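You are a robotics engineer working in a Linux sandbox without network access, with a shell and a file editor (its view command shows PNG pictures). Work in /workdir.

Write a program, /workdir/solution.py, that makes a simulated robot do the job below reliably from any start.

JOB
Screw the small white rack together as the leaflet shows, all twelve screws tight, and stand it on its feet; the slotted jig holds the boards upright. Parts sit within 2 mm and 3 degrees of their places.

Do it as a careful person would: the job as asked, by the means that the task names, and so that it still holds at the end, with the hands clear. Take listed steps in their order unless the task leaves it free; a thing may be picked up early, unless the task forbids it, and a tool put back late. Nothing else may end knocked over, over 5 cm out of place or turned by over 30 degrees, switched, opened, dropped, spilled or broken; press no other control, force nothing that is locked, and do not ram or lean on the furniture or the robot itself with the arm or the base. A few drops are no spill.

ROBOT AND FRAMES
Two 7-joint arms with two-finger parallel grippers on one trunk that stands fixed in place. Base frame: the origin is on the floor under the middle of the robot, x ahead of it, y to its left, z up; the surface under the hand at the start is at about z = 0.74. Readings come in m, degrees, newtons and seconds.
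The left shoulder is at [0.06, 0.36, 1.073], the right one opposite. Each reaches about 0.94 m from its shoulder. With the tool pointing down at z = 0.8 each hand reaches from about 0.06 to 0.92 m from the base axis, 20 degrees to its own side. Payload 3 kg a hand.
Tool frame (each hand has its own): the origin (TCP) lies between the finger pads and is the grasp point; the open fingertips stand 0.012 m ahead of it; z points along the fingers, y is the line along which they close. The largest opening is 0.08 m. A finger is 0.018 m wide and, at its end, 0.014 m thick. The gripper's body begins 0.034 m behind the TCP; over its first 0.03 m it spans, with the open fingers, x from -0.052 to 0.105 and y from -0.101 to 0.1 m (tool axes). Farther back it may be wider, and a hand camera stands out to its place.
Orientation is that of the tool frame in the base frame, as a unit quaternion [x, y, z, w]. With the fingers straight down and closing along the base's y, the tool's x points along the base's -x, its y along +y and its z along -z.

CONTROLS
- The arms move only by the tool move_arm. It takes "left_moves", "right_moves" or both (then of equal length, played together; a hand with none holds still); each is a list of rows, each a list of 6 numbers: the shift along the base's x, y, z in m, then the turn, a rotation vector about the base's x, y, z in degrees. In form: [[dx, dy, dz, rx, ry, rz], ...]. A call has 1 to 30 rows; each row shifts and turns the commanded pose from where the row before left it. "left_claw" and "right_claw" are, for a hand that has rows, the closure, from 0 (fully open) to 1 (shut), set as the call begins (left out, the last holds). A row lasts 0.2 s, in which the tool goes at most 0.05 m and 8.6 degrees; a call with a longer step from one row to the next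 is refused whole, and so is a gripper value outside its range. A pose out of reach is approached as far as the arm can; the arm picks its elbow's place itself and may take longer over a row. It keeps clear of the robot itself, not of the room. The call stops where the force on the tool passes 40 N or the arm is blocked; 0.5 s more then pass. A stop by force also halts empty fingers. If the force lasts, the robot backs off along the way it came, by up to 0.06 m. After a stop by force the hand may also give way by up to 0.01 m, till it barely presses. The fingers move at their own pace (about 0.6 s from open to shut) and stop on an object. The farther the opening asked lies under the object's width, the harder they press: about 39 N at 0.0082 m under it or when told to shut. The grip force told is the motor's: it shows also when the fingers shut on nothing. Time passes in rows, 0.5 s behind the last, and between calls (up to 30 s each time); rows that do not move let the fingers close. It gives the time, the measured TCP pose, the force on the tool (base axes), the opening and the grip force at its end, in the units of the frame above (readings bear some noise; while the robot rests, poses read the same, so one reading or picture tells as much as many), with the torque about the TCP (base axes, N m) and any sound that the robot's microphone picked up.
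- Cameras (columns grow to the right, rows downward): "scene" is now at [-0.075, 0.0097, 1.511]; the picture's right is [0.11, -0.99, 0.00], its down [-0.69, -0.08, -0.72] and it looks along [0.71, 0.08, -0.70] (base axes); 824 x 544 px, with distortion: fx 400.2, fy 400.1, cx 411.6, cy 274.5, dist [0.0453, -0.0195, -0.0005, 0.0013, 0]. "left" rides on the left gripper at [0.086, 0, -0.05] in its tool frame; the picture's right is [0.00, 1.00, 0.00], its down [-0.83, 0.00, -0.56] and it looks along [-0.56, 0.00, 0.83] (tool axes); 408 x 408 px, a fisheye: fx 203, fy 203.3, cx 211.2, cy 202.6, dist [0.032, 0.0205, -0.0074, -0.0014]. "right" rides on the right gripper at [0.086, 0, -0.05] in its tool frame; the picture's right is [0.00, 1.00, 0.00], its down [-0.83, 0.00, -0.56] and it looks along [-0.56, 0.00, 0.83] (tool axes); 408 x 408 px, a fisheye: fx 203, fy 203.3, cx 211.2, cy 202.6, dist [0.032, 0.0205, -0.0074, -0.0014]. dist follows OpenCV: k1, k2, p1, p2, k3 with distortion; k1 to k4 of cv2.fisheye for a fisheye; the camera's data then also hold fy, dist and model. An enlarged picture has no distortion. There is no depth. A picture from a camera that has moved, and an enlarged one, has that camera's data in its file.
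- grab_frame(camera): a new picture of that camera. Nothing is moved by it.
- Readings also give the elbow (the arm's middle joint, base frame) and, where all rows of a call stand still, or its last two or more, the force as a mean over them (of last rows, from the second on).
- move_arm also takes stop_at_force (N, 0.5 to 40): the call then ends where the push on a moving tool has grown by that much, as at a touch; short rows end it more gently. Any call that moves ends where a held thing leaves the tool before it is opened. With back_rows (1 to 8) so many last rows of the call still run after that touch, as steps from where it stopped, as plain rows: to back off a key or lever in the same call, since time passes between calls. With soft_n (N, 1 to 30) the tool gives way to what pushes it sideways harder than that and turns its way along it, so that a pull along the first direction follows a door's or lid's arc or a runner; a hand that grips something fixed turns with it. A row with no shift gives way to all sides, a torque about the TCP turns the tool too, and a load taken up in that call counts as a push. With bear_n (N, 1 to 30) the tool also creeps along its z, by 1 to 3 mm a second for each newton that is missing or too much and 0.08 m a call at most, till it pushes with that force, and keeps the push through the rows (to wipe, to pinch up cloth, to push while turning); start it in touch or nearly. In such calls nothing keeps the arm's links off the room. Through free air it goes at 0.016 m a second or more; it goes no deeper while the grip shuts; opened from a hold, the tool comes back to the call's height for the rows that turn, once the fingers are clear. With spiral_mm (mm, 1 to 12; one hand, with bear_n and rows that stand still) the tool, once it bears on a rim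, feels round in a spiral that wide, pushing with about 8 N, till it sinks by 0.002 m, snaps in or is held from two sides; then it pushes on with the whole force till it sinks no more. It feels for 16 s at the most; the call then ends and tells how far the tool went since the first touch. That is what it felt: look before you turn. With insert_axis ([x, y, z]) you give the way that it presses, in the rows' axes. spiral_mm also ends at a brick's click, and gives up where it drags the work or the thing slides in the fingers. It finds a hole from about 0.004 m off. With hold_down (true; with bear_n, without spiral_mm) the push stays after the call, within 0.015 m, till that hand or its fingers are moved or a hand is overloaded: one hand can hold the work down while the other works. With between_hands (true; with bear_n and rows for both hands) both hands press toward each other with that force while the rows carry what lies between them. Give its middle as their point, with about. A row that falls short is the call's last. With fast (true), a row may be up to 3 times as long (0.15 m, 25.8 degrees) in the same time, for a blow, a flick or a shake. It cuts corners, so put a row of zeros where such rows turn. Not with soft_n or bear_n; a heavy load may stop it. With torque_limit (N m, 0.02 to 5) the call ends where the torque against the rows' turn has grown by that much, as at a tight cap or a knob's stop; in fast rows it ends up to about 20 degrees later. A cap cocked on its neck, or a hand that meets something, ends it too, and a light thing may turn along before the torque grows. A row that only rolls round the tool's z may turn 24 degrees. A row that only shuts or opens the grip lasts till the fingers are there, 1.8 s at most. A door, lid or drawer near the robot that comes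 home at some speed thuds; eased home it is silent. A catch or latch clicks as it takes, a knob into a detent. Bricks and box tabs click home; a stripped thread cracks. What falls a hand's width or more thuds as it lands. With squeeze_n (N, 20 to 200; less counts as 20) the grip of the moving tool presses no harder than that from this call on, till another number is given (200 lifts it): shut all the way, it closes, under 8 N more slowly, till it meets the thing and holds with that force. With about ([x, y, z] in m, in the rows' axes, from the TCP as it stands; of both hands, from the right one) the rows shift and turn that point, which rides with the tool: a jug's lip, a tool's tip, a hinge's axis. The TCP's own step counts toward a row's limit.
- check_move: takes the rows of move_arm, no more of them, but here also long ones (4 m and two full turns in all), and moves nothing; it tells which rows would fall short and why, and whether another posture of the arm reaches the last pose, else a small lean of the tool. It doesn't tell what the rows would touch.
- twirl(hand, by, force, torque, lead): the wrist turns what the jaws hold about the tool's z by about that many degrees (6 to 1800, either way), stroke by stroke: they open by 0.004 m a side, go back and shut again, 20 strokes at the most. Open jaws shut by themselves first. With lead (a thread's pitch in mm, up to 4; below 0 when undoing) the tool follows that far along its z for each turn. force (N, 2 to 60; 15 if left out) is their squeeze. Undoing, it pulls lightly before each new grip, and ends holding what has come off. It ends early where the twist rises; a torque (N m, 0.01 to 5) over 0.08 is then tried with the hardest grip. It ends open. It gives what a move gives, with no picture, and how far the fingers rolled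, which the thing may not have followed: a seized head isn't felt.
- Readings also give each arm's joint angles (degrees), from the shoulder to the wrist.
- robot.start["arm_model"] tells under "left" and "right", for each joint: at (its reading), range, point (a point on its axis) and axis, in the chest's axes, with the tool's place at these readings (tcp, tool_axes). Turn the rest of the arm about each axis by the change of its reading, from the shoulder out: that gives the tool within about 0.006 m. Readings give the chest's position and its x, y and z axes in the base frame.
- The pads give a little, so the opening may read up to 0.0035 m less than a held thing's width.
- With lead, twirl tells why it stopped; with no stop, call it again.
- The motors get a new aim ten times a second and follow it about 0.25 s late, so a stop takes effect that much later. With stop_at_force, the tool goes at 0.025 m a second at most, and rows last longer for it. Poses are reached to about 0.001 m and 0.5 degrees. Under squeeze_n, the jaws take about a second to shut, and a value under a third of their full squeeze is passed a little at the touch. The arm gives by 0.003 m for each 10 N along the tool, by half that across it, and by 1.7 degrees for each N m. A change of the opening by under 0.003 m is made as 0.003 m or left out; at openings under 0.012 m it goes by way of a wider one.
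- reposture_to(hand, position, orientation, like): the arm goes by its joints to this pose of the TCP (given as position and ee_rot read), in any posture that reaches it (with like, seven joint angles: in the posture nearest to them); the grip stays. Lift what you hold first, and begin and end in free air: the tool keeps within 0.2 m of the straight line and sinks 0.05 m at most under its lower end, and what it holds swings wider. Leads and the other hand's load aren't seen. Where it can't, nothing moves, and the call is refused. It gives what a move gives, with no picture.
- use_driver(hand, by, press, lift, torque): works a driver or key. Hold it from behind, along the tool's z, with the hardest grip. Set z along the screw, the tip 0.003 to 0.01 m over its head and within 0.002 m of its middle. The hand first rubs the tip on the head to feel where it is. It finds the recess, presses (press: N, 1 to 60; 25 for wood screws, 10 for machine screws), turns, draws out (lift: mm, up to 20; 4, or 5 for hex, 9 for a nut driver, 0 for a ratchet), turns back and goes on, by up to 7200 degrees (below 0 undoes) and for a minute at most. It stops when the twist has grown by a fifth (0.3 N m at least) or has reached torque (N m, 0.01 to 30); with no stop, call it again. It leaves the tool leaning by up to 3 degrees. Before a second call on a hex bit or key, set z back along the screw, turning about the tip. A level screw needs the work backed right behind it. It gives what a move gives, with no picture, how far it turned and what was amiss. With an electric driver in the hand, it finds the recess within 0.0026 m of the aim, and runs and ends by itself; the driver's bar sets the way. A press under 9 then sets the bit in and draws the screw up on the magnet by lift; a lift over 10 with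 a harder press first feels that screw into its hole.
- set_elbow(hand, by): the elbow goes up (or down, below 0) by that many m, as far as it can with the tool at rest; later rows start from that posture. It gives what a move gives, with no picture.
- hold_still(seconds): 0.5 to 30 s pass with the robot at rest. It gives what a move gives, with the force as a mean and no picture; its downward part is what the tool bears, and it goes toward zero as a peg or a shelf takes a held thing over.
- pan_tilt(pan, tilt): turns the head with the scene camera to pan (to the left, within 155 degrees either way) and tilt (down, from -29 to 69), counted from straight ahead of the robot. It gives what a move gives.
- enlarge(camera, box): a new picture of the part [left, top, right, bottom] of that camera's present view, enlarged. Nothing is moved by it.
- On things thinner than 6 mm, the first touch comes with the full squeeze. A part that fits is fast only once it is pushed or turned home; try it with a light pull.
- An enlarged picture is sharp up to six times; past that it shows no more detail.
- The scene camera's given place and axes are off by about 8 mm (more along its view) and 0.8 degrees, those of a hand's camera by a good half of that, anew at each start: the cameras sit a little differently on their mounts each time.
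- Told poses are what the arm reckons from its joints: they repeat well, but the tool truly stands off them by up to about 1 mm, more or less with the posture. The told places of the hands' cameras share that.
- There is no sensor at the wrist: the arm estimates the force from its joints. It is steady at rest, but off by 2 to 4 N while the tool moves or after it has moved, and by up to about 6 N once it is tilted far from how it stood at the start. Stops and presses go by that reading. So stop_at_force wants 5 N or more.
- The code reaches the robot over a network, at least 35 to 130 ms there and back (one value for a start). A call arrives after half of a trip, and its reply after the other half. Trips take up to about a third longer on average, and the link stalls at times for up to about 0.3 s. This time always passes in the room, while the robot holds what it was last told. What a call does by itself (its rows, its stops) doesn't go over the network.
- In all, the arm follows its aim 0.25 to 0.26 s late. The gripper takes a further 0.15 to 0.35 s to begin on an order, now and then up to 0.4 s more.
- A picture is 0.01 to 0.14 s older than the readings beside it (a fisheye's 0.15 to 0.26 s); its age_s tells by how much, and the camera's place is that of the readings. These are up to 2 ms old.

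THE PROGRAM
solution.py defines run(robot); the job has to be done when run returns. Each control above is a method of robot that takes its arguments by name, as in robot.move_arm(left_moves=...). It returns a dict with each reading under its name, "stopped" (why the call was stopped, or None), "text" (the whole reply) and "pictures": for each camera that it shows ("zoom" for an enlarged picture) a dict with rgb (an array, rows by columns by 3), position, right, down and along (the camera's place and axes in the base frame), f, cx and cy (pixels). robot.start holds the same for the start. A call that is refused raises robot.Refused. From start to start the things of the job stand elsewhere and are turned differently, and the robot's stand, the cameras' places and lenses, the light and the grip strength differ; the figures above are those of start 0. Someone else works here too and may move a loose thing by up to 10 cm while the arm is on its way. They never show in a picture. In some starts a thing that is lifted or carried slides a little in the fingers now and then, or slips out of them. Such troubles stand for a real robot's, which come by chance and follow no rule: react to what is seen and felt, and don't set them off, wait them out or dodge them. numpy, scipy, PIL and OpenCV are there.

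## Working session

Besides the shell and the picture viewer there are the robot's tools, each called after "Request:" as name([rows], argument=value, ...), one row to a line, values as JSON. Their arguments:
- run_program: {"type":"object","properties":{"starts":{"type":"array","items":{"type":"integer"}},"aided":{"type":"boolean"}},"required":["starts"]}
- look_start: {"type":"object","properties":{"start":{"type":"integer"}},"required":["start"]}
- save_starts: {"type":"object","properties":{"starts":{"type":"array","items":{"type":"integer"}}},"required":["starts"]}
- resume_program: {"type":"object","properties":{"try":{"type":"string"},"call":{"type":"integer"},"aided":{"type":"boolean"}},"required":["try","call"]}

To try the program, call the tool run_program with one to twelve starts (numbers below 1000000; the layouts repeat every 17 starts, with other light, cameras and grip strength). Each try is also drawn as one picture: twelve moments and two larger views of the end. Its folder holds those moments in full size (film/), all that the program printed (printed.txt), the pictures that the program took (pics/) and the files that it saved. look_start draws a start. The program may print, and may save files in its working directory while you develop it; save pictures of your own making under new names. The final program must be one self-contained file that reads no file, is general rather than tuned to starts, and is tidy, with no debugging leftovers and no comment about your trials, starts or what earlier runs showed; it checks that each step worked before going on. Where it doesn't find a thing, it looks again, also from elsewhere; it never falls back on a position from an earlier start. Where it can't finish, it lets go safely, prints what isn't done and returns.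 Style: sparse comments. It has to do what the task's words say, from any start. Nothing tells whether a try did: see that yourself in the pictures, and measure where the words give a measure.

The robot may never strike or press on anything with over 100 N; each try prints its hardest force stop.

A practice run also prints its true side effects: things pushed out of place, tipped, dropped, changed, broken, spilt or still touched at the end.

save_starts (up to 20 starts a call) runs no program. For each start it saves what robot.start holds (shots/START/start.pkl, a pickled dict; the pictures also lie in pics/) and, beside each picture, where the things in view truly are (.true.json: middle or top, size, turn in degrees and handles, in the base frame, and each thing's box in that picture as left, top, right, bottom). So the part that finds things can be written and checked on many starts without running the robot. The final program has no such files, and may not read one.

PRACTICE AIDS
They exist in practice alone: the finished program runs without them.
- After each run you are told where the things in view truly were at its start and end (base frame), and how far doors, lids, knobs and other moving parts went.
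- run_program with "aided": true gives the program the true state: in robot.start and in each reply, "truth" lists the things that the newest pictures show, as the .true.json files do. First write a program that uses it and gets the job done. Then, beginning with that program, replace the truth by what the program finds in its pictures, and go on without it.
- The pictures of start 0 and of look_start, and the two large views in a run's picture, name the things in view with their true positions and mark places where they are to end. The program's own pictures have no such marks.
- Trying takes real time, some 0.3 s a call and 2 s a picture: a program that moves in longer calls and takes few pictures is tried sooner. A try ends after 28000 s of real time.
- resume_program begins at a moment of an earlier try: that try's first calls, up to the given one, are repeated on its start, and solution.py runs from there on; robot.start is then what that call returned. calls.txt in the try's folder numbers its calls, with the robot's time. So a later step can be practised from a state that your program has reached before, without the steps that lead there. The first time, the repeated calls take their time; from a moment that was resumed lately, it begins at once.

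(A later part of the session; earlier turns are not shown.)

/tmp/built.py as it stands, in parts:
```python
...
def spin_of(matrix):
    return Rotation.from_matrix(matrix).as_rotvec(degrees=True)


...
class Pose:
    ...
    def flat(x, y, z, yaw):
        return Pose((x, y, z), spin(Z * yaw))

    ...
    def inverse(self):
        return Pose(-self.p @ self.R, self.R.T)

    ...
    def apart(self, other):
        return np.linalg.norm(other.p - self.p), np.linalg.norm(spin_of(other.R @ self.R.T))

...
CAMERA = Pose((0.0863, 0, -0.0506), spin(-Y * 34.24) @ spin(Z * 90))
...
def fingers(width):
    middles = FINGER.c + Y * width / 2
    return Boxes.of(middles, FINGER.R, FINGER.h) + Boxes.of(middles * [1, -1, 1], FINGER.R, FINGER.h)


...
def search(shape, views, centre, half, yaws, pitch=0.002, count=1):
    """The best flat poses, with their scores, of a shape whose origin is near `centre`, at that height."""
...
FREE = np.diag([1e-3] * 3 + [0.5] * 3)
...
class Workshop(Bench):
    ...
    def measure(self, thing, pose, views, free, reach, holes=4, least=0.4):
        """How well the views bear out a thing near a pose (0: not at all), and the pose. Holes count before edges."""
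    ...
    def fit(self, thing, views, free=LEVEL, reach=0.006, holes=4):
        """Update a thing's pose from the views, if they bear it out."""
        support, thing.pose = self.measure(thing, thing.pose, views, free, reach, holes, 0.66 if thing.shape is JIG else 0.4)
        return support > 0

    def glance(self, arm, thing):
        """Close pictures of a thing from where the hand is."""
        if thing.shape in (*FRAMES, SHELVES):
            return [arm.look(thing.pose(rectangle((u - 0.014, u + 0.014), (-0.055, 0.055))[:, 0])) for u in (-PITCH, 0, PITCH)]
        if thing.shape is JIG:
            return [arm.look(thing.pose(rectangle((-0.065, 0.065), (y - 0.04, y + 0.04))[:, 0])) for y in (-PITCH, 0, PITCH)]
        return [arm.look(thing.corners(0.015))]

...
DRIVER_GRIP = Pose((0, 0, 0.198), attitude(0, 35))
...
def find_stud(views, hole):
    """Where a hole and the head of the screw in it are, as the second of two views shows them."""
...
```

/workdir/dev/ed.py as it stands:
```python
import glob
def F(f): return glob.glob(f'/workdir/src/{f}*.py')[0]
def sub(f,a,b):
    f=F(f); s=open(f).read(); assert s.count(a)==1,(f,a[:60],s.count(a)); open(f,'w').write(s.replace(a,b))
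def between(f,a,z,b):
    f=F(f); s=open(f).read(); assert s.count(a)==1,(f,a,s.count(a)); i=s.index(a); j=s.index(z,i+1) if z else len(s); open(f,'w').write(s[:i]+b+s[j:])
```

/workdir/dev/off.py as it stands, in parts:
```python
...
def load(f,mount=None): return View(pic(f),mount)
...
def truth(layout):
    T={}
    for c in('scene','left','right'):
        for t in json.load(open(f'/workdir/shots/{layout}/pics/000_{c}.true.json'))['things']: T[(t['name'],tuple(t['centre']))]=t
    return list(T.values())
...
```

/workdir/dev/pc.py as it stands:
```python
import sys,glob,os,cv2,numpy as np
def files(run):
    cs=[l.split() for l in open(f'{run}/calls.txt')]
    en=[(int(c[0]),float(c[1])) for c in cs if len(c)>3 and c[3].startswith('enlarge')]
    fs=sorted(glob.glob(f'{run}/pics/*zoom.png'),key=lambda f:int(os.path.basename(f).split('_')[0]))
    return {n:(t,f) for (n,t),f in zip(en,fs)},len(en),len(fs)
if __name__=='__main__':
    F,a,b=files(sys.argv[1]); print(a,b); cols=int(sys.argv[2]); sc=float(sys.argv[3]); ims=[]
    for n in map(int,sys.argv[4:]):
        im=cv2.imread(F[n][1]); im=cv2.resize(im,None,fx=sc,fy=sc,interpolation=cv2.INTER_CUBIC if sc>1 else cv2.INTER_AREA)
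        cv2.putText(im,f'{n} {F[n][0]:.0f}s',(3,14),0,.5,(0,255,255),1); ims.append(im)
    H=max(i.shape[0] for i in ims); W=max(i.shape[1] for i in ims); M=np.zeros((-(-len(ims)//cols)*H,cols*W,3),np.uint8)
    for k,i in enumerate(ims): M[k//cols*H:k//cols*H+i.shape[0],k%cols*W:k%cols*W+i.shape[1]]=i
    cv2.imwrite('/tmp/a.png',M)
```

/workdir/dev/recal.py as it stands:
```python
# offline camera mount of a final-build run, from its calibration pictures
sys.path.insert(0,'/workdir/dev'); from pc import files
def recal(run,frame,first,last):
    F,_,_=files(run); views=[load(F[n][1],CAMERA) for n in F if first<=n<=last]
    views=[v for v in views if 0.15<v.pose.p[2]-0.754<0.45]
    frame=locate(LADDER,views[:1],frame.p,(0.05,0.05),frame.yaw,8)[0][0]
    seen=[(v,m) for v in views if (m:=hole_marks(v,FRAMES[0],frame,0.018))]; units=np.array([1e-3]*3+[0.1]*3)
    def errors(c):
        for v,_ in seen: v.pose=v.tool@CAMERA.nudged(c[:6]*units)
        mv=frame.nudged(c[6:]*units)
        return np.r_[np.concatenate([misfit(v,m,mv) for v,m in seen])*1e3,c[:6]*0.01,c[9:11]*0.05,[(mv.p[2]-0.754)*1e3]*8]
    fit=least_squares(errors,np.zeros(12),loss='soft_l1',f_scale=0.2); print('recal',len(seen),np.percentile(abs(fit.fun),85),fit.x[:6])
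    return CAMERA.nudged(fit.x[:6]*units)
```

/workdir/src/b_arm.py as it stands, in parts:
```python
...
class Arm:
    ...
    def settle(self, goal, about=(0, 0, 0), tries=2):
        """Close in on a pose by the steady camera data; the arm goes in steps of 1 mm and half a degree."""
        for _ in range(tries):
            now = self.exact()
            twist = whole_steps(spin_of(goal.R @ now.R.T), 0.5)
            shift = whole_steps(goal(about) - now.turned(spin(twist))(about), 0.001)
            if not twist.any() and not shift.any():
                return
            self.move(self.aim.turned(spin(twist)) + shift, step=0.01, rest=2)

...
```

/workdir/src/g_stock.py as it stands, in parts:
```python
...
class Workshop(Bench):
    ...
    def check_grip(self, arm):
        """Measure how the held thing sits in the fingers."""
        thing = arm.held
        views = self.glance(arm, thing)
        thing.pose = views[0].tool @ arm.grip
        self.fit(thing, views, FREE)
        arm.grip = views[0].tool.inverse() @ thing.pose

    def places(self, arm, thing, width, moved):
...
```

```bash
cd /workdir; awk '$2>1925 && $2<2125' runs/062_start138/calls.txt | awk '{printf "%s %s %s | ",$1,$2,substr($4,1,4)}'
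```

```text
1400 1925.3 move | 1401 1925.4 enla | 1402 1926.6 move | 1403 1926.6 enla | 1404 1929.0 move | 1405 1930.0 move | 1406 1931.1 move | 1407 1931.3 enla | 1408 1933.7 move | 1409 1934.6 move | 1410 1935.8 move | 1411 1935.8 enla | 1412 1938.2 move | 1413 1939.0 move | 1414 1940.2 move | 1415 1940.2 enla | 1416 1941.4 move | 1417 1941.4 enla | 1418 1942.6 move | 1419 1945.0 move | 1420 1946.0 move | 1421 1947.1 move | 1422 1947.2 enla | 1423 1949.5 move | 1424 1950.5 move | 1425 1951.7 move | 1426 1951.7 enla | 1427 1952.9 move | 1428 1953.0 enla | 1429 1955.4 move | 1430 1956.3 move | 1431 1957.5 move | 1432 1957.5 enla | 1433 1958.7 move | 1434 1958.8 enla | 1435 1961.1 move | 1436 1962.0 move | 1437 1963.2 move | 1438 1963.3 enla | 1439 1965.7 move | 1440 1966.6 move | 1441 1967.4 move | 1442 1968.6 move | 1443 1968.6 enla | 1444 1970.8 move | 1445 1973.6 move | 1446 1973.7 enla | 1447 1974.8 move | 1448 1976.4 move | 1449 1976.5 enla | 1450 1977.8 move | 1451 1977.9 enla | 1452 1979.3 move | 1453 1979.3 enla | 1454 1981.7 move | 1455 1982.5 move | 1456 1983.6 move | 1457 1983.7 enla | 1458 1986.1 move | 1459 1987.0 move | 1460 1988.2 move | 1461 1988.3 enla | 1462 1990.7 move | 1463 1991.4 move | 1464 1992.6 move | 1465 1992.7 enla | 1466 1993.8 move | 1467 1993.9 enla | 1468 1995.1 move | 1469 1997.4 move | 1470 1998.4 move | 1471 1999.5 move | 1472 1999.6 enla | 1473 2002.0 move | 1474 2003.1 move | 1475 2004.3 move | 1476 2004.3 enla | 1477 2005.5 move | 1478 2005.5 enla | 1479 2006.7 move | 1480 2009.1 move | 1481 2010.1 move | 1482 2011.2 move | 1483 2011.3 enla | 1484 2012.5 move | 1485 2012.5 enla | 1486 2013.7 move | 1487 2016.1 move | 1488 2017.0 move | 1489 2018.2 move | 1490 2018.3 enla | 1491 2020.7 move | 1492 2021.6 move | 1493 2022.4 move | 1494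 2023.8 move | 1495 2023.8 enla | 1496 2025.8 move | 1497 2028.4 move | 1498 2028.5 enla | 1499 2029.7 move | 1500 2031.0 move | 1501 2031.1 enla | 1502 2032.5 move | 1503 2032.5 enla | 1504 2034.0 move | 1505 2034.0 enla | 1506 2036.4 move | 1507 2037.3 move | 1508 2038.5 move | 1509 2038.6 enla | 1510 2040.9 move | 1511 2041.7 move | 1512 2042.9 move | 1513 2043.0 enla | 1514 2044.1 move | 1515 2044.2 enla | 1516 2046.6 move | 1517 2047.3 move | 1518 2048.5 move | 1519 2048.6 enla | 1520 2050.9 move | 1521 2051.9 move | 1522 2053.1 move | 1523 2053.1 enla | 1524 2055.5 move | 1525 2056.5 move | 1526 2057.6 move | 1527 2057.7 enla | 1528 2060.1 move | 1529 2060.8 move | 1530 2062.1 move | 1531 2062.1 enla | 1532 2064.5 move | 1533 2065.5 move | 1534 2066.6 move | 1535 2066.8 enla | 1536 2067.9 move | 1537 2068.0 enla | 1538 2070.4 move | 1539 2071.3 move | 1540 2072.1 move | 1541 2073.3 move | 1542 2073.3 enla | 1543 2075.3 move | 1544 2077.8 move | 1545 2077.9 enla | 1546 2079.0 move | 1547 2080.4 move | 1548 2080.5 enla | 1549 2081.9 move | 1550 2082.0 enla | 1551 2083.4 move | 1552 2083.4 enla | 1553 2085.8 move | 1554 2090.8 move | 1555 2093.0 move | 1556 2095.1 move | 1557 2096.5 move | 1558 2097.2 move | 1559 2098.8 move | 1560 2100.0 move | 1561 2100.1 enla | 1562 2101.4 move | 1563 2101.5 enla | 1564 2103.3 move | 1565 2103.4 enla | 1566 2105.6 move | 1567 2108.2 move | 1568 2108.2 enla | 1569 2109.4 move | 1570 2110.8 move | 1571 2110.8 enla | 1572 2112.2 move | 1573 2112.3 enla | 1574 2113.9 move | 1575 2114.0 enla | 1576 2116.3 move | 1577 2121.3 move | 1578 2123.5 move | 
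```

```bash
cd /workdir; python3 dev/pc.py runs/062_start138 3 0.9 1443 1446 1449 1495 1498 1501 1542 1545 1548; cat > /tmp/q3.py <<'E'
exec(open('/workdir/dev/off.py').read())
sys.path.insert(0,'/workdir/dev'); from pc import files
F,a,b=files('runs/062_start138')
for n in sorted(F):
    if 1380<=n<=1580:
        t=load(F[n][1],CAMERA).tool
        print(n,F[n][0],np.round(t(DRIVER_GRIP.inverse().p)*1e3,1),np.round(spin_of((t@DRIVER_GRIP.inverse()).R),1))
E
python3 /tmp/q3.py
```

```text
561 561
1387 1911.7 [633.6 116.4 966.8] [ 0.1 -0.9 24.4]
1389 1913.1 [663.4  54.2 966.8] [ 0.4 -1.1 24.4]
1391 1914.6 [647.4 111.8 966.3] [ 0.5 -1.  23. ]
1394 1919.4 [662.8 119.  936.2] [ 0.5 -0.9 23. ]
1397 1922.5 [719.3  51.4 967.2] [ 0.1 -2.  22. ]
1399 1923.9 [693.2 116.2 966.9] [ 0.1 -2.  22. ]
1401 1925.4 [693.1 116.8 951.4] [ 0.1 -2.  22.1]
1403 1926.6 [693.3 116.9 952.7] [ 0.  -2.  22.1]
1407 1931.3 [692.2 116.1 952.5] [ 0.1 -2.  22. ]
1411 1935.8 [694.1 117.2 951.7] [ 0. -2. 22.]
1415 1940.2 [693.  117.2 951.8] [ 0.1 -2.  22. ]
1417 1941.4 [693.  118.5 953.5] [ 0.1 -2.  22. ]
1422 1947.2 [693.8 115.9 952.7] [ 0.  -2.  22.1]
1426 1951.7 [693.3 116.3 951.8] [ 0.  -2.  22.1]
1428 1953.0 [693.7 116.5 952.8] [ 0.1 -2.  22.1]
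1432 1957.5 [692.3 115.5 952.4] [ 0.1 -2.  22. ]
1434 1958.8 [692.1 116.7 952.5] [ 0.  -2.  22.1]
1438 1963.3 [694.5 117.3 952.7] [ 0. -2. 22.]
1443 1968.6 [648.3 110.4 966.5] [ 0.3 -0.9 23.5]
1446 1973.7 [664.3 117.4 936.7] [ 0.2 -1.1 23.6]
1449 1976.5 [718.8  52.2 966.5] [ 0.2 -1.6 21.9]
1451 1977.9 [692.4 117.  967. ] [ 0.2 -1.6 21.9]
1453 1979.3 [693.3 116.9 952. ] [ 0.2 -1.6 21.8]
1457 1983.7 [692.1 116.  953. ] [ 0.2 -1.6 21.9]
1461 1988.3 [694.  117.  952.6] [ 0.2 -1.6 21.9]
1465 1992.7 [691.7 117.5 953.7] [ 0.2 -1.6 21.9]
1467 1993.9 [693.2 117.5 952.5] [ 0.2 -1.6 21.8]
1472 1999.6 [693.4 115.8 952.8] [ 0.2 -1.6 21.9]
1476 2004.3 [693.1 116.2 952.7] [ 0.2 -1.6 21.9]
1478 2005.5 [693.6 117.2 952.5] [ 0.2 -1.6 21.9]
1483 2011.3 [692.  115.7 952.9] [ 0.2 -1.6 21.9]
1485 2012.5 [691.3 116.9 952.9] [ 0.2 -1.6 21.8]
1490 2018.3 [694.4 117.4 953.4] [ 0.2 -1.6 21.9]
1495 2023.8 [648.1 109.6 966.9] [-0.  -1.  23.5]
1498 2028.5 [662.8 117.  936.7] [-0.  -0.9 23.5]
1501 2031.1 [718.9  52.7 966.4] [ 0.3 -1.9 22. ]
1503 2032.5 [692.1 117.6 966.3] [ 0.4 -1.8 22. ]
1505 2034.0 [692.3 116.6 952.6] [ 0.4 -1.8 22. ]
1509 2038.6 [691.3 116.3 952.3] [ 0.4 -1.8 22. ]
1513 2043.0 [693.2 116.6 953. ] [ 0.4 -1.8 22. ]
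1515 2044.2 [693.3 117.7 952.9] [ 0.4 -1.8 22. ]
1519 2048.6 [691.6 117.9 953.2] [ 0.4 -1.8 21.9]
1523 2053.1 [692.9 116.  953.3] [ 0.4 -1.8 22. ]
1527 2057.7 [691.8 117.3 952.5] [ 0.4 -1.8 22. ]
1531 2062.1 [691.3 116.4 953.1] [ 0.4 -1.8 22. ]
1535 2066.8 [692.8 117.1 952.5] [ 0.4 -1.8 22. ]
1537 2068.0 [693.  117.1 953.4] [ 0.4 -1.7 22. ]
1542 2073.3 [648.  109.4 965.9] [ 0.  -1.1 23.2]
1545 2077.9 [662.9 116.6 936.7] [-0.  -1.  23.2]
1548 2080.5 [718.3  51.6 966.6] [ 0.4 -1.6 22. ]
1550 2082.0 [691.9 116.9 966.8] [ 0.4 -1.6 22. ]
1552 2083.4 [692.  117.1 952.7] [ 0.3 -1.6 22.1]
1561 2100.1 [691.7 117.8 966.4] [ 0.4 -1.6 22.1]
1563 2101.5 [718.2  52.4 967. ] [ 0.2 -1.7 22.1]
1565 2103.4 [648.9  11.8 966.6] [-0.1 -1.6 17. ]
1568 2108.2 [665.7  15.5 936.9] [-0.1 -1.5 17. ]
1571 2110.8 [659.9 -49.1 966.6] [ 0.4 -2.4 18. ]
1573 2112.3 [637.5  17.9 966.4] [ 0.4 -2.4 18.1]
1575 2114.0 [638.7  18.  952.7] [ 0.4 -2.4 18.1]
```

View /tmp/a.png

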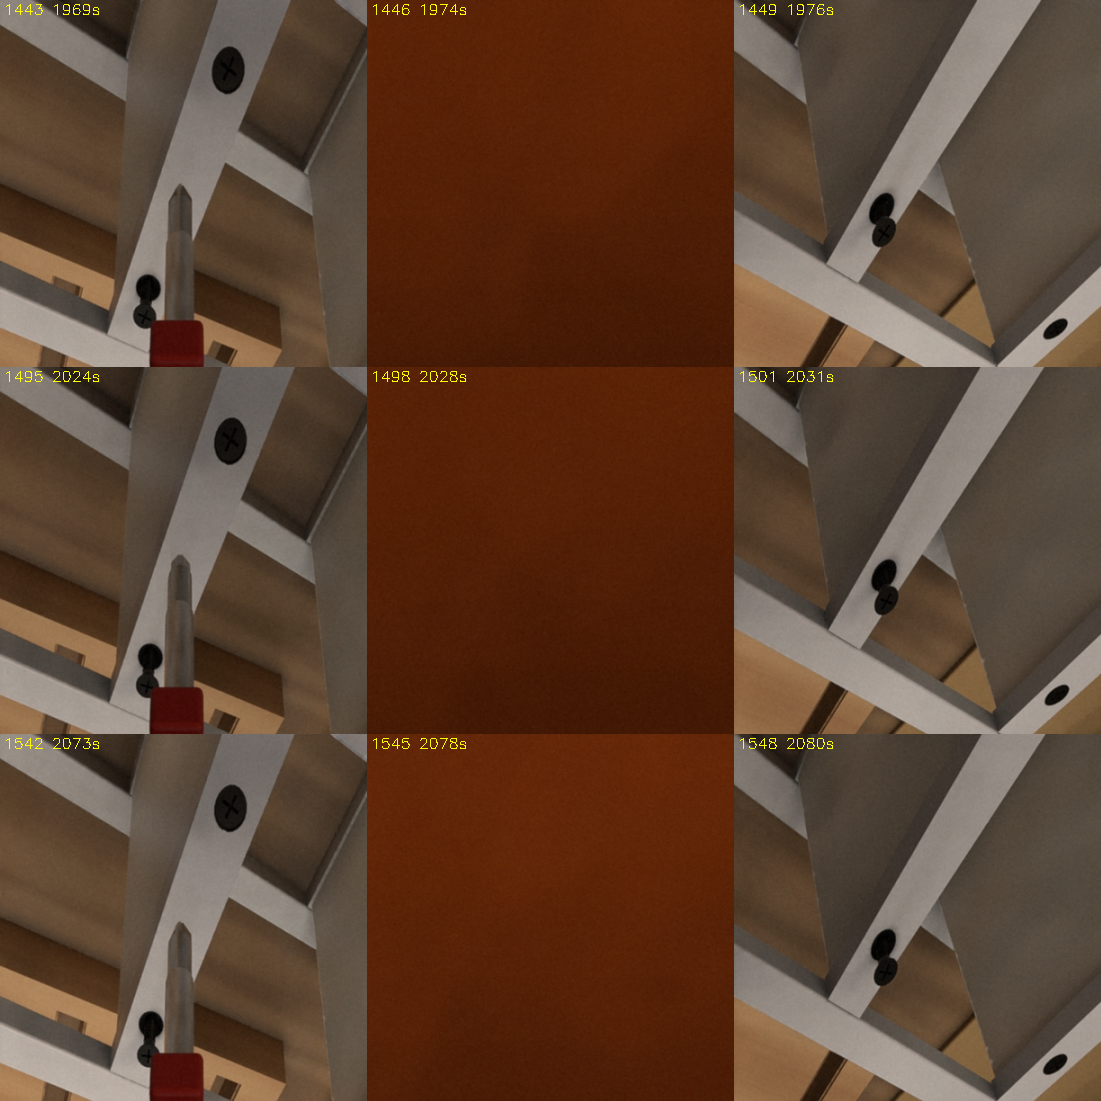

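```bash
cd /workdir; sed -n 35,75p runs/062_start138/calls.txt | awk '{printf "%s %s %s | ",$1,$2,substr($4,1,4)}'; cat > /tmp/q4.py <<'E'
exec(open('/workdir/dev/off.py').read())
exec(open('/workdir/dev/recal.py').read())
run='runs/062_start138'
fr=[t for t in truth(138%17) if 'frame' in t['name']]; c=min((t['centre'] for t in fr),key=lambda c:abs(c[1]))
mount=recal(run,Pose.flat(c[0],c[1],0.754,90),37,66)
F,_,_=files(run)
for a,b,h in((1397,1399,(0.692,0.117)),(1449,1451,(0.692,0.117)),(1501,1503,(0.692,0.117)),(1548,1550,(0.692,0.117)),(1571,1573,(0.638,0.018))):
    V=[load(F[n][1],mount) for n in (a,b)]
    for d in itertools.product((0,0.003,-0.003),repeat=2):
        try:
            hole,head=find_stud(V,np.array([*np.add(h,d),0.938])); print(a,hole*1e3,(head-hole)*1e3); break
        except Trouble as e: V=[load(F[n][1],mount) for n in (a,b)]
E
python3 /tmp/q4.py; python3 dev/pc.py runs/062_start138 3 0.9 1399 1451 1503 1550 1573 1561
```

```text
35 45.7 enla | 36 46.8 set_ | 37 49.0 move | 38 49.0 enla | 39 49.9 set_ | 40 52.3 move | 41 52.3 enla | 42 53.4 set_ | 43 55.8 move | 44 55.8 enla | 45 58.2 move | 46 58.3 enla | 47 60.7 move | 48 60.7 enla | 49 62.3 move | 50 62.4 enla | 51 64.2 move | 52 64.2 enla | 53 65.8 move | 54 65.9 enla | 55 68.0 move | 56 69.1 move | 57 71.1 move | 58 71.2 enla | 59 72.1 move | 60 75.8 move | 61 75.8 enla | 62 76.1 enla | 63 76.2 enla | 64 82.6 move | 65 82.7 enla | 66 82.8 enla | 67 82.8 enla | 68 84.6 move | 69 84.6 enla | 70 84.7 enla | 71 86.9 move | 72 87.0 enla | 73 87.1 enla | 74 87.1 enla | 75 88.4 move | recal 8 0.3340863311530709 [ 0.7387  5.8497  2.4921 -1.385  -2.8776 -4.1267]
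1397 [693.8626 116.8923 938.    ] [-0.276   0.0073  0.3449]
1449 [693.0573 116.7367 938.    ] [-0.2259  0.0041  0.3353]
1501 [693.1531 116.9419 938.    ] [-0.2753 -0.0348  0.313 ]
1548 [693.5591 118.0501 938.    ] [-0.3021 -0.1149  0.3859]
1571 [636.661   18.3267 938.    ] [-0.305  -0.0973  0.4054]
561 561
```

View /tmp/a.png

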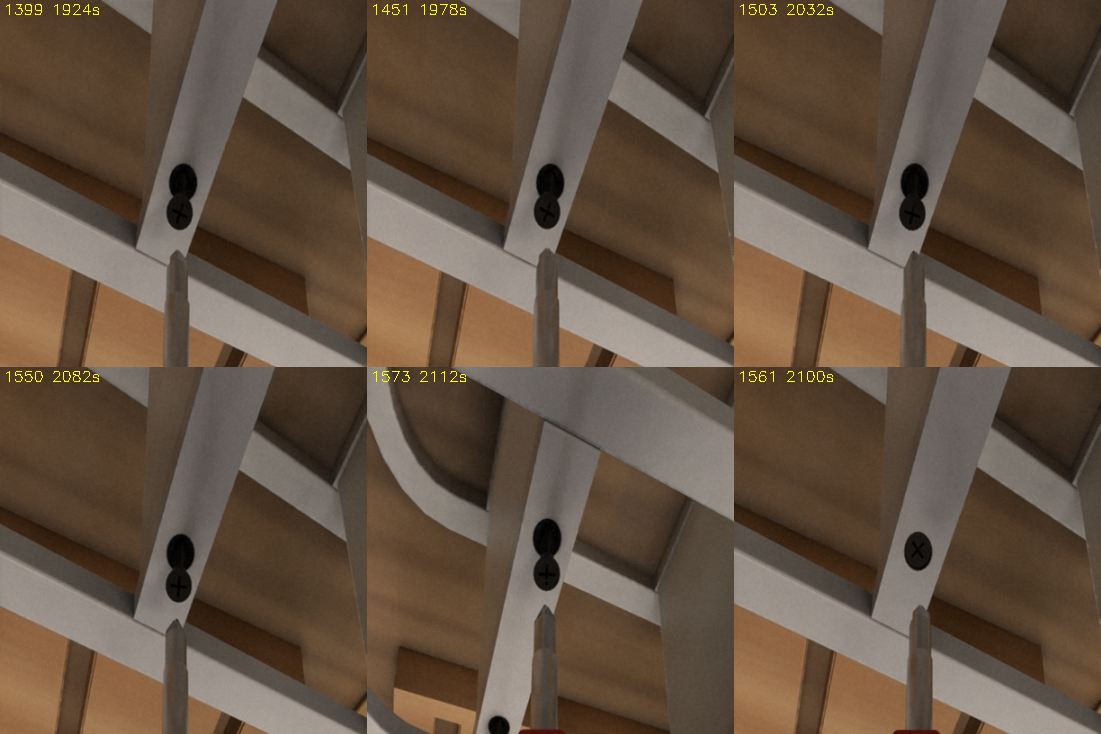

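```bash
cd /workdir; python3 - <<'E'
import glob,re
for f in sorted(glob.glob('runs/05[0-8]_*/printed.txt')):
    seq=[];out=[]
    for l in open(f):
        if ' seat ' in l:
            v=re.search(r'seat \[([^\]]*)\]',l).group(1).split(); seq.append(tuple(round(float(x),1) for x in v))
        elif seq: out.append(seq); seq=[]
    if out: print(f[5:17],[len(s) for s in out],[s for s in out if len(s)>2])
E
```

```text
(no output)
```

```bash
cd /workdir; ls runs/058_start104 | head -30; grep -m5 -n "seat" runs/058_start104/*.txt | cut -c1-200; cat dev/rec.py; cat dev/b.sh
```

```text
calls.txt
ck_1.pkl
ck_10.pkl
ck_11.pkl
ck_12.pkl
ck_13.pkl
ck_14.pkl
ck_15.pkl
ck_2.pkl
ck_3.pkl
ck_4.pkl
ck_5.pkl
ck_6.pkl
ck_7.pkl
ck_8.pkl
ck_9.pkl
film.png
log.pkl
moves.txt
notes.txt
printed.txt
solution.py
runs/058_start104/notes.txt:239:1053.8 #659 seat [-2.2394  0.6682 -2.7598] [-5.  -1.3  1.7]
runs/058_start104/notes.txt:249:1095.7 #688 seat [-1.2441  0.7867 -2.7753] [-3.3 -0.3  3.8]
runs/058_start104/notes.txt:256:1131.6 #714 seat [-1.3243 -0.3961 -2.8431] [-2.2 -1.1  2.3]
runs/058_start104/notes.txt:264:1167.4 #740 seat [-1.2294  0.2178 -2.3252] [-2.6  1.5  1.5]
runs/058_start104/notes.txt:272:1204.1 #766 seat [ 0.9584 -0.4365 -2.7785] [-1.1 -0.2  2.7]

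import pickle,time,io,sys,types,base64,zlib,traceback
np.set_printoptions(precision=4,suppress=True,linewidth=170)
class Recorder:
    """dev only: keeps pictures, with tags, and truth"""
    def __init__(s,robot,n=0): s.r=robot; s.start=robot.start; s.Refused=robot.Refused; s.log=[]; s.tag=''; s.truth=[]; s.n=n; s.job=None
    def __getattr__(s,name):
        def f(**k):
            s.n+=1
            r=getattr(s.r,name)(**k)
            if 'truth' in r: s.truth=r['truth']
            s.last=r
            if 'left_position' in r and s.job is not None:
                with open('moves.txt','a') as f: print(s.n,name,*[f'{a[0]} {np.round(r[a+"_position"],4).tolist()} q {r[a+"_joint angles"]} F {r[a+"_ft_force"]} w {r[a+"_grip_width"]}' for a in('left','right') if a+'_moves' in k or k.get('hand')==a],str(r.get('stopped') or '')[:110],r.get('sound') or '',file=f)
            if name=='enlarge' and s.job is not None:
                j=s.job; s.log.append(dict(tag=s.tag,cam=k['camera'],n=s.n,truth=r.get('truth'),t=j.state['t'],
                    mount=(j.scene_fix if k['camera']=='scene' else getattr(j,k['camera']).mount).__dict__,
                    things=[(t.shape.name,t.pose.p,t.pose.R) for t in j.things],width={a.side:a.width for a in(j.left,j.right)}))
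            return r
        return f
def _named():
    d={k:v for k,v in globals().items() if isinstance(v,(type,Shape)) and not k.startswith('_') and (isinstance(v,Shape) or v.__module__==Pose.__module__)}
    d.update({'FRAMES0':FRAMES[0],'FRAMES1':FRAMES[1]}); return d
class _P(pickle.Pickler):
    def persistent_id(s,o):
        if isinstance(o,Recorder): return 'rec'
        return s.ids.get(id(o))
def checkpoint(job,name):
    f=io.BytesIO(); p=_P(f,2); p.ids={id(v):k for k,v in _named().items()}
    state,lens=job.state,job.lens
    job.state={k:v for k,v in state.items() if k!='pictures'}
    job.lens={c:{k:(v.shape if k=='rgb' else v) for k,v in l.items()} for c,l in lens.items()}
    p.dump((job.robot.n,job)); job.state,job.lens=state,lens
    open(f'ck_{name}.pkl','wb').write(f.getvalue()); job.note('CK',name); savelog(job)
def savelog(job): pickle.dump(job.robot.log,open('log.pkl','wb'))
def restore(robot,data):
    rec=Recorder(robot); d=_named()
    class U(pickle.Unpickler):
        def persistent_load(s,k): return rec if k=='rec' else d[k]
    rec.n,job=U(io.BytesIO(data)).load(); rec.job=job; job.__dict__.setdefault('holder_home',None)
    for l in job.lens.values(): l['rgb']=np.zeros(l['rgb'],np.uint8)
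    return job
def fresh(robot,cls):
    rec=Recorder(robot); rec.job=cls(rec); return rec.job
def tru(job,word):
    for t in job.robot.truth:
        if word in t['name'] and 'size' in t: print('   T',t['name'],t['centre'],t['yaw'],t['tilt'])
def guarded(job,f):
    try: f()
    except Exception: traceback.print_exc(limit=-4,file=sys.stdout)
    savelog(job)
def trn(job,word,near,r=0.03):
    for t in job.robot.truth:
        if word in t['name'] and 'size' in t and np.linalg.norm(np.array(t['centre'])-near)<r: print('   T',t['name'],t['centre'],'tilt',t['tilt'])
def _note(self,*words):
    with open('notes.txt','a') as f: print(f'{self.state["t"]:6.1f} #{self.robot.n}',*words,file=f)
Bench.note=_note
#!/bin/bash
# b.sh [checkpoint.pkl] <<< code : all src + dev helpers + CK + stdin -> solution.py
cd /workdir; { cat src/[a-y]_*.py dev/rec.py; if [ -n "$1" ]; then python -c "import base64,zlib,sys;print('CK=zlib.decompress(base64.b64decode(%r))'%base64.b64encode(zlib.compress(open('$1','rb').read())).decode())"; fi; cat -; } > solution.py; python -m py_compile solution.py
```

```bash
cd /workdir; python3 - <<'E'
import glob,re
for f in sorted(glob.glob('runs/05[0-8]_*/notes.txt')):
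    seq=[];out=[]
    for l in open(f):
        if ' seat ' in l:
            v=re.search(r'seat \[([^\]]*)\]',l).group(1).split(); seq.append(round(float(v[2]),1))
        elif seq: out.append(seq); seq=[]
    if out: print(f[5:17],len(out),[s for s in out if len(s)>1])
E
```

```text
050_start51/ 6 []
050_start52/ 6 []
050_start53/ 6 []
050_start55/ 6 []
050_start57/ 12 []
050_start58/ 13 [[0.1, 0.6, -1.9], [-1.5, -2.8], [-0.5, -3.1], [0.8, -1.7]]
050_start60/ 9 [[-0.3, -2.1], [0.3, -2.1], [0.2, -1.7], [0.9, 0.8, 0.1, 1.0, -1.5]]
050_start65/ 12 [[-0.7, -2.2]]
051_start68/ 12 [[0.1, -1.9]]
051_start69/ 12 []
051_start70/ 12 []
051_start71/ 6 []
051_start72/ 12 []
051_start73/ 15 [[-0.8, -1.4, -1.9], [-1.5, -1.2, -1.4, -1.1, -1.0]]
051_start74/ 13 [[-0.4, -2.4]]
051_start75/ 7 [[-1.0, -1.3, 1.0, 0.9, -1.5], [-1.2, -1.4, 1.0, -1.3, -1.6], [-1.3, -1.7], [-1.5, -1.5, -1.4, -1.0, -1.5]]
051_start76/ 10 [[0.4, -1.3, -1.4, -1.4, 1.3], [0.6, -1.9]]
051_start77/ 12 [[-0.7, -2.5]]
051_start78/ 12 []
051_start79/ 12 [[0.2, -2.0], [0.5, -1.9], [-1.4, -1.9]]
053_start80/ 13 [[-1.4, -0.1, -0.1, 0.0, -2.8]]
053_start81/ 12 []
053_start82/ 12 [[-0.9, -1.3, 1.1, 1.6, 1.3], [-1.5, -1.1, 1.0, -1.5], [-1.1, -1.4, 1.4, 1.3, -0.9], [0.7, -1.0, 1.1, -1.3, -1.6], [-0.9, -1.2, 1.4, -0.8, 1.8], [-1.5, -1.2, -1.0, -1.7], [-0.9, -0.7, 1.1, 1.6, -0.9], [-0.4, -0.7, 1.9, -0.1, -0.5], [-0.6, -0.8, 1.3, -0.9, -0.9], [-0.8, -0.6, -7.8], [-1.1, -1.4, 1.7, -1.2, -1.4]]
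053_start83/ 13 [[-0.7, -0.2, 0.5, 0.2, 0.5], [-0.8, -1.5, -2.2], [-0.3, -0.4, -0.0, -2.4]]
053_start84/ 12 [[-1.4, -1.8]]
053_start85/ 12 [[-1.4, -2.7], [-0.2, 0.2, -1.7], [-0.1, -2.2], [-0.2, -0.2, -2.1], [-0.3, -2.3]]
053_start86/ 14 [[-0.4, -2.3], [-0.3, -0.3, 0.2, -0.1, -0.5], [-0.2, -2.6], [-1.3, -1.8], [-0.3, -1.8], [-0.5, -2.5]]
053_start88/ 15 [[-1.1, -1.0, -0.8, -1.0, 1.5], [-1.0, -1.1, 1.7, -0.9, 1.8], [-1.2, -1.2, 1.2, 1.2, -1.2], [-1.4, -1.3, 1.3, 1.5, 1.3], [-1.1, -1.5, -1.0, -1.5, -1.1], [-0.8, -0.7, 1.7, -0.0, -1.2], [-1.0, -1.8], [-0.9, -0.8, 1.2, -0.7, -0.9], [-0.6, -1.0, 2.1, 0.9, 0.8], [-1.1, -0.9, -0.9, -1.4, -1.2], [-0.7, -0.6, 1.5, -0.6, -0.5], [-0.8, -0.9, 1.9, -0.7, -0.9]]
053_start89/ 7 [[0.1, -1.4, -1.9], [-1.2, -1.7], [0.0, -1.9], [-0.2, -2.4]]
053_start90/ 13 [[0.2, -2.1], [0.1, -1.9], [-0.1, -2.3], [-0.4, 0.3, -1.8], [-0.2, -2.1], [-1.1, -2.0]]
055_start100 9 []
055_start101 13 [[-0.6, -0.3, 0.0, -2.2], [0.1, -2.7], [-0.9, 0.3, -0.4, -2.4]]
055_start102 12 [[0.6, -2.4]]
055_start103 13 [[-0.8, -0.9, 0.0, -0.5, -1.3, -2.9], [-0.2, -0.5, -2.7], [-0.8, -0.7, -2.8], [-0.3, -0.7, -0.1, -0.1, -0.1, -0.6, 0.2, -0.4], [-1.0, -1.2, -0.8, -2.7], [-0.2, -2.8], [-0.2, -0.1, -0.0, -0.6, -0.8, -0.1, -2.2], [-0.7, -1.9], [-0.1, -1.3, -2.2]]
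055_start92/ 12 [[0.7, -2.6]]
055_start93/ 16 [[0.4, 0.1, 0.5, 0.6, 0.9, 0.6, 0.5, 0.9], [-0.1, 0.1, 0.4, -0.2, 0.3, -0.0, 0.2, 0.6], [-0.1, -0.2, -0.3, -2.0], [-0.0, -1.7], [0.2, 0.1, 1.1, -0.1, 0.6, -0.1, 0.2, 0.1], [-0.0, 0.0, 0.0, 0.4, 0.5, 0.2, 0.1, 0.4], [-0.3, -2.2], [-0.3, -2.2], [-0.3, 0.1, 0.5, -1.9], [-0.3, 0.2, 0.7, -2.1]]
055_start94/ 6 [[0.2, -2.1], [-0.2, 0.1, -1.6], [-0.1, 0.3, 0.7, 0.2, 1.0, -1.6], [-0.0, -1.9]]
055_start95/ 13 [[-1.3, -1.6]]
055_start96/ 12 [[-0.7, -3.9]]
055_start97/ 12 []
055_start98/ 12 [[-0.3, -2.0], [-1.1, -3.3], [-0.8, -2.0], [0.2, 0.2, 0.7, -0.0, 0.7, 0.3, -1.5], [-0.2, -0.3, 0.5, -0.2, -1.2], [0.0, -1.5], [0.0, 0.3, 0.5, 0.1, 0.1, -1.9], [-0.6, -1.1, -1.6]]
055_start99/ 12 []
056_start94/ 9 [[0.8, -1.7], [-0.2, -0.2, 0.5, 0.4, 0.1, -1.2], [-0.0, -0.0, 0.4, 0.5, -0.2, 0.2, 0.1, 0.6], [-0.4, -0.3, 0.5, -0.1, -1.4], [0.3, 0.1, 0.8, 1.0, 0.5, 0.8, 0.1, 0.7], [0.1, -0.3, 0.6, -0.3, 0.2, 0.1, -0.0, -0.0], [-0.6, -1.7]]
058_start104 12 []
058_start105 12 []
058_start106 13 [[-0.0, -1.5, 0.8, 0.6, 0.6, 0.4, 0.4, -2.5], [-1.4, -1.5], [0.2, -2.1]]
058_start107 13 [[0.1, 0.0, 0.5, -2.4], [-0.6, -1.5], [0.3, -1.5], [0.0, -1.8]]
058_start109 12 [[0.3, -1.6], [-0.7, -1.9], [0.3, 0.1, 0.4, -1.8]]
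058_start110 13 [[-0.5, -2.8], [-0.0, -0.3, -0.6, -0.4, -0.4, -0.4, -0.5, -13.5], [-0.8, -2.7], [0.1, -2.8]]
058_start111 12 []
058_start112 14 [[-1.0, -1.5, 1.2, 0.9, 1.4, -1.3], [0.1, -2.0], [-1.5, -0.4, -0.4, -0.4, -6.5], [-0.2, -1.6], [-0.7, -2.0]]
058_start113 12 [[-0.5, -2.3], [-0.6, 0.0, -1.9], [-0.7, -2.3], [-0.7, -0.6, 0.2, -0.5, -1.8], [-0.9, -0.5, 0.0, -2.9], [-0.6, -0.6, -1.4, -1.9]]
058_start114 13 [[-0.3, -0.0, 0.3, -2.4], [-0.2, -1.7], [-0.3, -2.7], [-0.5, -0.3, -1.9], [-0.8, -2.4], [-0.8, -2.7]]
058_start94/ 12 [[-1.0, -1.1, -1.4, -1.2, -1.3, -1.0, -2.1], [-1.4, -2.2], [-0.8, -2.3], [-0.2, -0.2, -2.4], [-1.0, -2.6], [-0.1, -2.0]]
```

```bash
cd /workdir; grep -E " (seat|stud|pressed|bit) " runs/056_start94/notes.txt | cut -c1-100 | sed -n 1,75p
```

```text
2641.8 #1942 bit [-0.3593 -0.006   0.    ]
2647.9 #1946 bit [-1.4473 -0.024   2.4069]
2650.6 #1950 stud 0 [1.8237 1.702  0.    ] [-0.7575  1.671  11.7184]
2654.5 #1953 seat [-0.1686  0.2524  0.8399] [1.2 0.3 0.6]
2658.7 #1957 seat [-1.3531 -0.7762 -1.6629] [0.2 0.7 1.4]
2675.9 #1968 stud 0 [0.4818 0.7805 0.    ] [ 0.0102 -0.0589 -0.4911]
2677.4 #1970 bit [-1.4324 -1.0113 -0.    ]
2683.4 #1974 bit [-0.213  -0.0035  0.347 ]
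2686.2 #1978 stud 1 [ 0.4526 -0.2446  0.    ] [ 0.4784  1.0463 11.6006]
2692.4 #1984 seat [-1.0636 -1.2764 -0.2013] [ 0.3 -1.   2.1]
2696.9 #1988 seat [-1.1412 -1.8087 -0.1837] [-0.3  0.7  0.1]
2701.3 #1992 seat [1.3224 1.2445 0.4715] [-0.4 -0.2  0.9]
2705.6 #1996 seat [-0.5443  1.0334  0.4047] [0.5 0.2 1.7]
2711.3 #2002 seat [-0.9085 -1.7799  0.0778] [-0.6 -1.1  1.4]
2715.8 #2006 seat [-0.6325 -1.8676 -1.1936] [ 0.4 -0.8 -0.6]
2733.1 #2017 stud 1 [-0.0952  0.5056  0.    ] [ 0.1043  0.0376 -0.6772]
2735.0 #2019 bit [-2.8922  0.7333  0.    ]
2740.8 #2023 bit [-0.0108 -0.0002  0.0173]
2743.6 #2027 stud 2 [-2.7718  1.4502  0.    ] [ 0.8721  0.9854 12.0037]
2747.4 #2030 seat [-0.6777 -0.1855 -1.9575] [-0.1  0.1  1.7]
2764.9 #2041 stud 2 [-2.5088  0.8889  0.    ] [ 0.1178  0.0158 -0.581 ]
2766.4 #2043 bit [-3.1435  0.3374 -0.    ]
2772.4 #2047 bit [-0.0415 -0.0007  0.0664]
2775.2 #2051 stud 3 [-0.1439 -1.6158  0.    ] [ 0.5442  0.4549 11.8698]
2781.3 #2057 seat [-0.1346 -0.3734 -1.7773] [0.3 0.1 1.7]
2796.4 #2067 stud 3 [-0.2123 -0.3403  0.    ] [-0.0409 -0.1204 -0.1883]
2798.3 #2069 bit [-2.1017  0.7507 -0.    ]
2804.2 #2073 bit [-0.0417 -0.0007  0.0664]
2811.3 #2083 bit [-2.2124  0.1595 -0.    ]
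2817.2 #2087 bit [-0.0048 -0.0001  0.0076]
2820.0 #2091 stud 4 [2.0874 0.3546 0.    ] [ 1.4111  0.7451 11.7726]
2823.8 #2094 seat [ 0.1447 -0.0483 -0.0135] [0.  0.7 1.4]
2828.3 #2098 seat [-1.014  -0.5026 -0.0202] [-0.2  0.7  0.8]
2832.8 #2102 seat [1.9915 0.5711 0.3921] [1.1 0.6 0.8]
2839.4 #2109 seat [0.2548 1.3214 0.476 ] [ 1.5 -0.3  0.9]
2843.6 #2113 seat [-0.6046 -0.8824 -0.2236] [ 1.3 -0.3  0.9]
2849.3 #2119 seat [0.0468 0.1483 0.1789] [ 0.2 -0.2  1.4]
2856.1 #2126 seat [-1.3652 -0.3304  0.068 ] [0.9 0.  1.7]
2862.9 #2133 seat [1.431  0.8201 0.5888] [1.7 0.3 1.9]
2864.4 #2135 the bit does not find the recess; trying again
2865.6 #2137 bit [-2.6886 -0.0446 -0.    ]
2871.4 #2141 bit [ 0.1727  0.0029 -0.2741]
2874.2 #2145 stud 4 [1.7425 0.0488 0.    ] [ 0.4528  0.8677 11.7949]
2878.0 #2148 seat [-0.7674 -0.5209 -0.36  ] [-0.4 -1.1  1.5]
2882.5 #2152 seat [-1.3494 -0.2216 -0.3453] [0.9 0.1 0.1]
2887.0 #2156 seat [ 1.0471 -0.0921  0.5205] [1.1 0.8 0.7]
2893.6 #2163 seat [-0.1311 -0.0214 -0.1406] [0.2 0.5 0. ]
2900.4 #2170 seat [-0.1954 -0.9932 -1.3823] [ 0.5 -1.2  1.9]
2916.4 #2180 stud 4 [-0.8934 -0.2154  0.    ] [ 0.1632 -0.051  -0.5767]
2919.1 #2183 bit [-3.3016  0.1396  0.    ]
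2924.9 #2187 bit [ 0.0963  0.0016 -0.1518]
2927.7 #2191 stud 5 [1.2158 0.1722 0.    ] [ 1.0413  0.1002 12.4203]
2931.5 #2194 seat [-0.7632 -0.3805  0.2925] [-0.6  1.2  0.6]
2938.1 #2201 seat [-2.0178 -0.0463  0.0524] [-0.8  0.2  1.2]
2942.6 #2205 seat [1.7037 0.8158 0.7958] [ 0.1 -1.1  1.6]
2948.0 #2211 seat [-0.6016  1.4796  0.9726] [0.2 0.  1.7]
2952.3 #2215 seat [-0.4592 -1.1979  0.4933] [-0.1  0.8  1.2]
2956.8 #2219 seat [0.143  0.0868 0.8023] [0.9 0.5 1.5]
2961.2 #2223 seat [-1.9415 -0.3097  0.1165] [-0.7  0.1  0.9]
2968.1 #2230 seat [0.904  0.6415 0.7215] [0.9 0.4 0.7]
2969.7 #2232 the bit does not find the recess; trying again
2971.1 #2234 bit [-3.65   -0.2542 -0.    ]
2976.9 #2238 bit [ 0.2133  0.0035 -0.3361]
2979.6 #2242 stud 5 [ 0.242  -0.1236  0.    ] [ 0.1115  0.4216 11.631 ]
2984.6 #2247 seat [-0.694  -0.3445  0.1366] [0.7 1.6 1.2]
2988.9 #2251 seat [-1.621  -0.3315 -0.257 ] [0.2 2.4 0.9]
2993.4 #2255 seat [ 0.9778 -0.4466  0.571 ] [1.3 0.7 1.5]
2998.8 #2261 seat [-1.0474  0.3216 -0.2657] [0.  0.3 1.4]
3005.7 #2268 seat [-0.6981 -0.6818  0.1683] [-0.6  1.4  0.5]
3011.3 #2274 seat [-0.4902 -0.4779  0.0604] [-0.5  0.8  1.1]
3017.0 #2280 seat [-1.2239 -0.5449 -0.0211] [0.1 0.3 1. ]
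3022.7 #2286 seat [-0.5659  0.0085 -0.0301] [-0.2  0.9  0.9]
3024.3 #2288 the bit does not find the recess; trying again
3025.7 #2290 bit [-3.8917  0.1288  0.    ]
3031.6 #2294 bit [ 0.2641  0.0044 -0.4159]
```

```bash
cd /workdir; python3 - <<'E'
exec(open('/workdir/dev/ed.py').read())
sub('g_','''        """Measure how the held thing sits in the fingers."""
        thing = arm.held
        views = self.glance(arm, thing)
        thing.pose = views[0].tool @ arm.grip
        self.fit(thing, views, FREE)
        arm.grip = views[0].tool.inverse() @ thing.pose
''','''        """Measure how the held thing sits in the fingers, in which it may have slid down."""
        thing = arm.held
        views = self.glance(arm, thing)
        tool = views[0].tool
        _, thing.pose = max((self.measure(thing, tool @ arm.grip - Z * slid, views, FREE, 0.006)
                             for slid in (0, 0.002, 0.004, 0.006)), key=lambda fit: fit[0])
        arm.grip = tool.inverse() @ thing.pose
''')
sub('b_','''            if not twist.any() and not shift.any():
                return
''','''            blocked = (self.aim + shift).apart(now)[0] > 0.007 > 0.002 + np.linalg.norm(shift)
            if blocked or not twist.any() and not shift.any():
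                return
''')
E
grep -n "CK 8\|CK 9" runs/058_start11[34]/notes.txt; grep -E " seat " runs/058_start113/notes.txt | cut -c1-70 | head -30;  grep -E " seat " runs/058_start114/notes.txt | cut -c1-70 | head -30
```

```text
runs/058_start113/notes.txt:164: 657.0 #477 CK 8
runs/058_start113/notes.txt:280:1094.6 #813 CK 9
runs/058_start114/notes.txt:131: 538.2 #393 CK 8
runs/058_start114/notes.txt:249: 990.3 #735 CK 9
 886.8 #649 seat [-0.6458  0.1937 -0.5269] [ 1.8 -0.9  1.2]
 891.2 #653 seat [-0.7428  0.2704 -2.3309] [ 1.  -0.4  1.5]
 923.0 #679 seat [ 0.0631  0.2565 -2.5136] [0.5 0.9 1.2]
 952.8 #702 seat [-0.2837 -0.0072 -2.2541] [ 0.6 -0.4  2.2]
 984.5 #728 seat [-0.6831  0.4988 -2.4582] [1.9 0.1 2. ]
1022.5 #756 seat [-0.4592 -0.4678 -3.0791] [ 0.3 -0.3  2.4]
1054.2 #782 seat [ 0.3437 -0.1766 -0.5862] [0.9 0.4 0. ]
1058.7 #786 seat [-2.0995 -0.9098  0.0099] [-0.2 -0.3  0. ]
1062.9 #790 seat [ 0.5689 -0.0197 -1.8842] [-0.1 -0.1  0.1]
1624.5 #1182 seat [-0.1151  0.5918 -0.6974] [-0.1  0.3  1.6]
1629.0 #1186 seat [ 1.1398 -0.4106 -2.2843] [ 1.4 -0.7  1.6]
1661.0 #1212 seat [ 0.4568 -0.3971 -2.1794] [ 1.4 -0.3 -0.4]
1693.4 #1238 seat [-0.5893 -0.3115 -0.6618] [ 1.2 -0.3  0.4]
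1697.9 #1242 seat [-1.1508 -0.1027 -0.6302] [ 0.9 -0.7  0.5]
1702.4 #1246 seat [2.1551 0.145  0.1574] [ 0.5 -1.3  0.5]
1706.7 #1250 seat [-0.3885  0.5772 -0.5296] [ 0.4 -1.6  0.8]
1713.5 #1257 seat [ 0.7373 -0.6126 -1.844 ] [0.  0.3 0.3]
1743.0 #1280 seat [-0.4546  0.5265 -2.6011] [ 0.3 -0.5  2. ]
1788.2 #1320 seat [-0.4987 -0.1323 -0.9084] [ 0.6 -1.1  0.2]
1793.8 #1326 seat [-0.8007  0.664  -0.4764] [ 0.1 -0.7  0.3]
1799.7 #1332 seat [1.7025 0.5465 0.0276] [ 0.9 -0.6  0.7]
1805.2 #1338 seat [ 0.052   0.9512 -2.8753] [ 0.4 -1.7  1.3]
1836.9 #1364 seat [-0.8382  0.0001 -0.6061] [0.3 0.7 0.5]
1843.7 #1371 seat [-1.2981 -0.0513 -0.6088] [1.1 0.2 0.6]
1849.5 #1377 seat [ 0.6396  1.5404 -1.4236] [ 0.  -0.3  1.2]
1856.4 #1384 seat [ 0.3138  1.6878 -1.9094] [ 0.3 -0.5  0.5]
 775.7 #567 seat [-0.2472  0.7017 -1.8185] [0.1 1.5 2.8]
 806.2 #590 seat [-0.1811  0.2596 -0.3288] [-0.8  2.1  2.5]
 813.3 #597 seat [-2.0875 -0.4167 -0.0067] [-0.8  3.3  1.6]
 818.0 #601 seat [ 1.0111 -0.1942  0.2778] [-1.4  2.8  3.5]
 823.8 #607 seat [-0.8501  1.8232 -2.4443] [0.7 2.6 2.8]
 857.0 #633 seat [-1.2416  0.4889 -2.2858] [1.3 2.  3. ]
 887.2 #656 seat [-1.0586 -0.1744 -0.1725] [-1.7  1.6  3. ]
 893.1 #662 seat [-1.7651  1.4927 -1.745 ] [0.7 3.3 2. ]
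 924.8 #687 seat [-0.8405  0.093  -2.728 ] [-1.5  1.9  0.8]
 957.9 #713 seat [-0.6858 -0.4063 -2.1594] [-0.6  2.   1.7]
1638.0 #1193 seat [-0.2241 -0.6474 -2.5577] [-1.4  1.   2.6]
1667.3 #1217 seat [-1.396 -0.636 -2.02 ] [-2.1  1.   0.7]
1697.5 #1240 seat [-0.9487 -0.0492 -0.2692] [-1.6  0.3  1.5]
1702.2 #1244 seat [-1.7322  0.9452 -2.6828] [-1.4  3.8  3.5]
1732.8 #1267 seat [ 0.178  -0.0924 -0.459 ] [-0.8  1.7  2.2]
1739.9 #1274 seat [-1.3366 -0.7013 -0.3157] [-0.9  2.   0.5]
1747.0 #1281 seat [-0.293   0.7824 -1.9186] [-1.4  0.7  1. ]
1779.9 #1307 seat [-0.241  -0.695  -2.3205] [-0.3  2.4  1.4]
1813.0 #1333 seat [-0.7896 -0.147  -0.7877] [-0.3  1.1  1.8]
1817.7 #1337 seat [-1.6922  0.9455 -2.3963] [0.  2.  0.5]
1847.9 #1360 seat [-1.1175  0.1698 -0.7734] [0.1 2.2 0.2]
1853.8 #1366 seat [-1.3952  1.3049 -2.6625] [-2.7  4.2  0.9]
```

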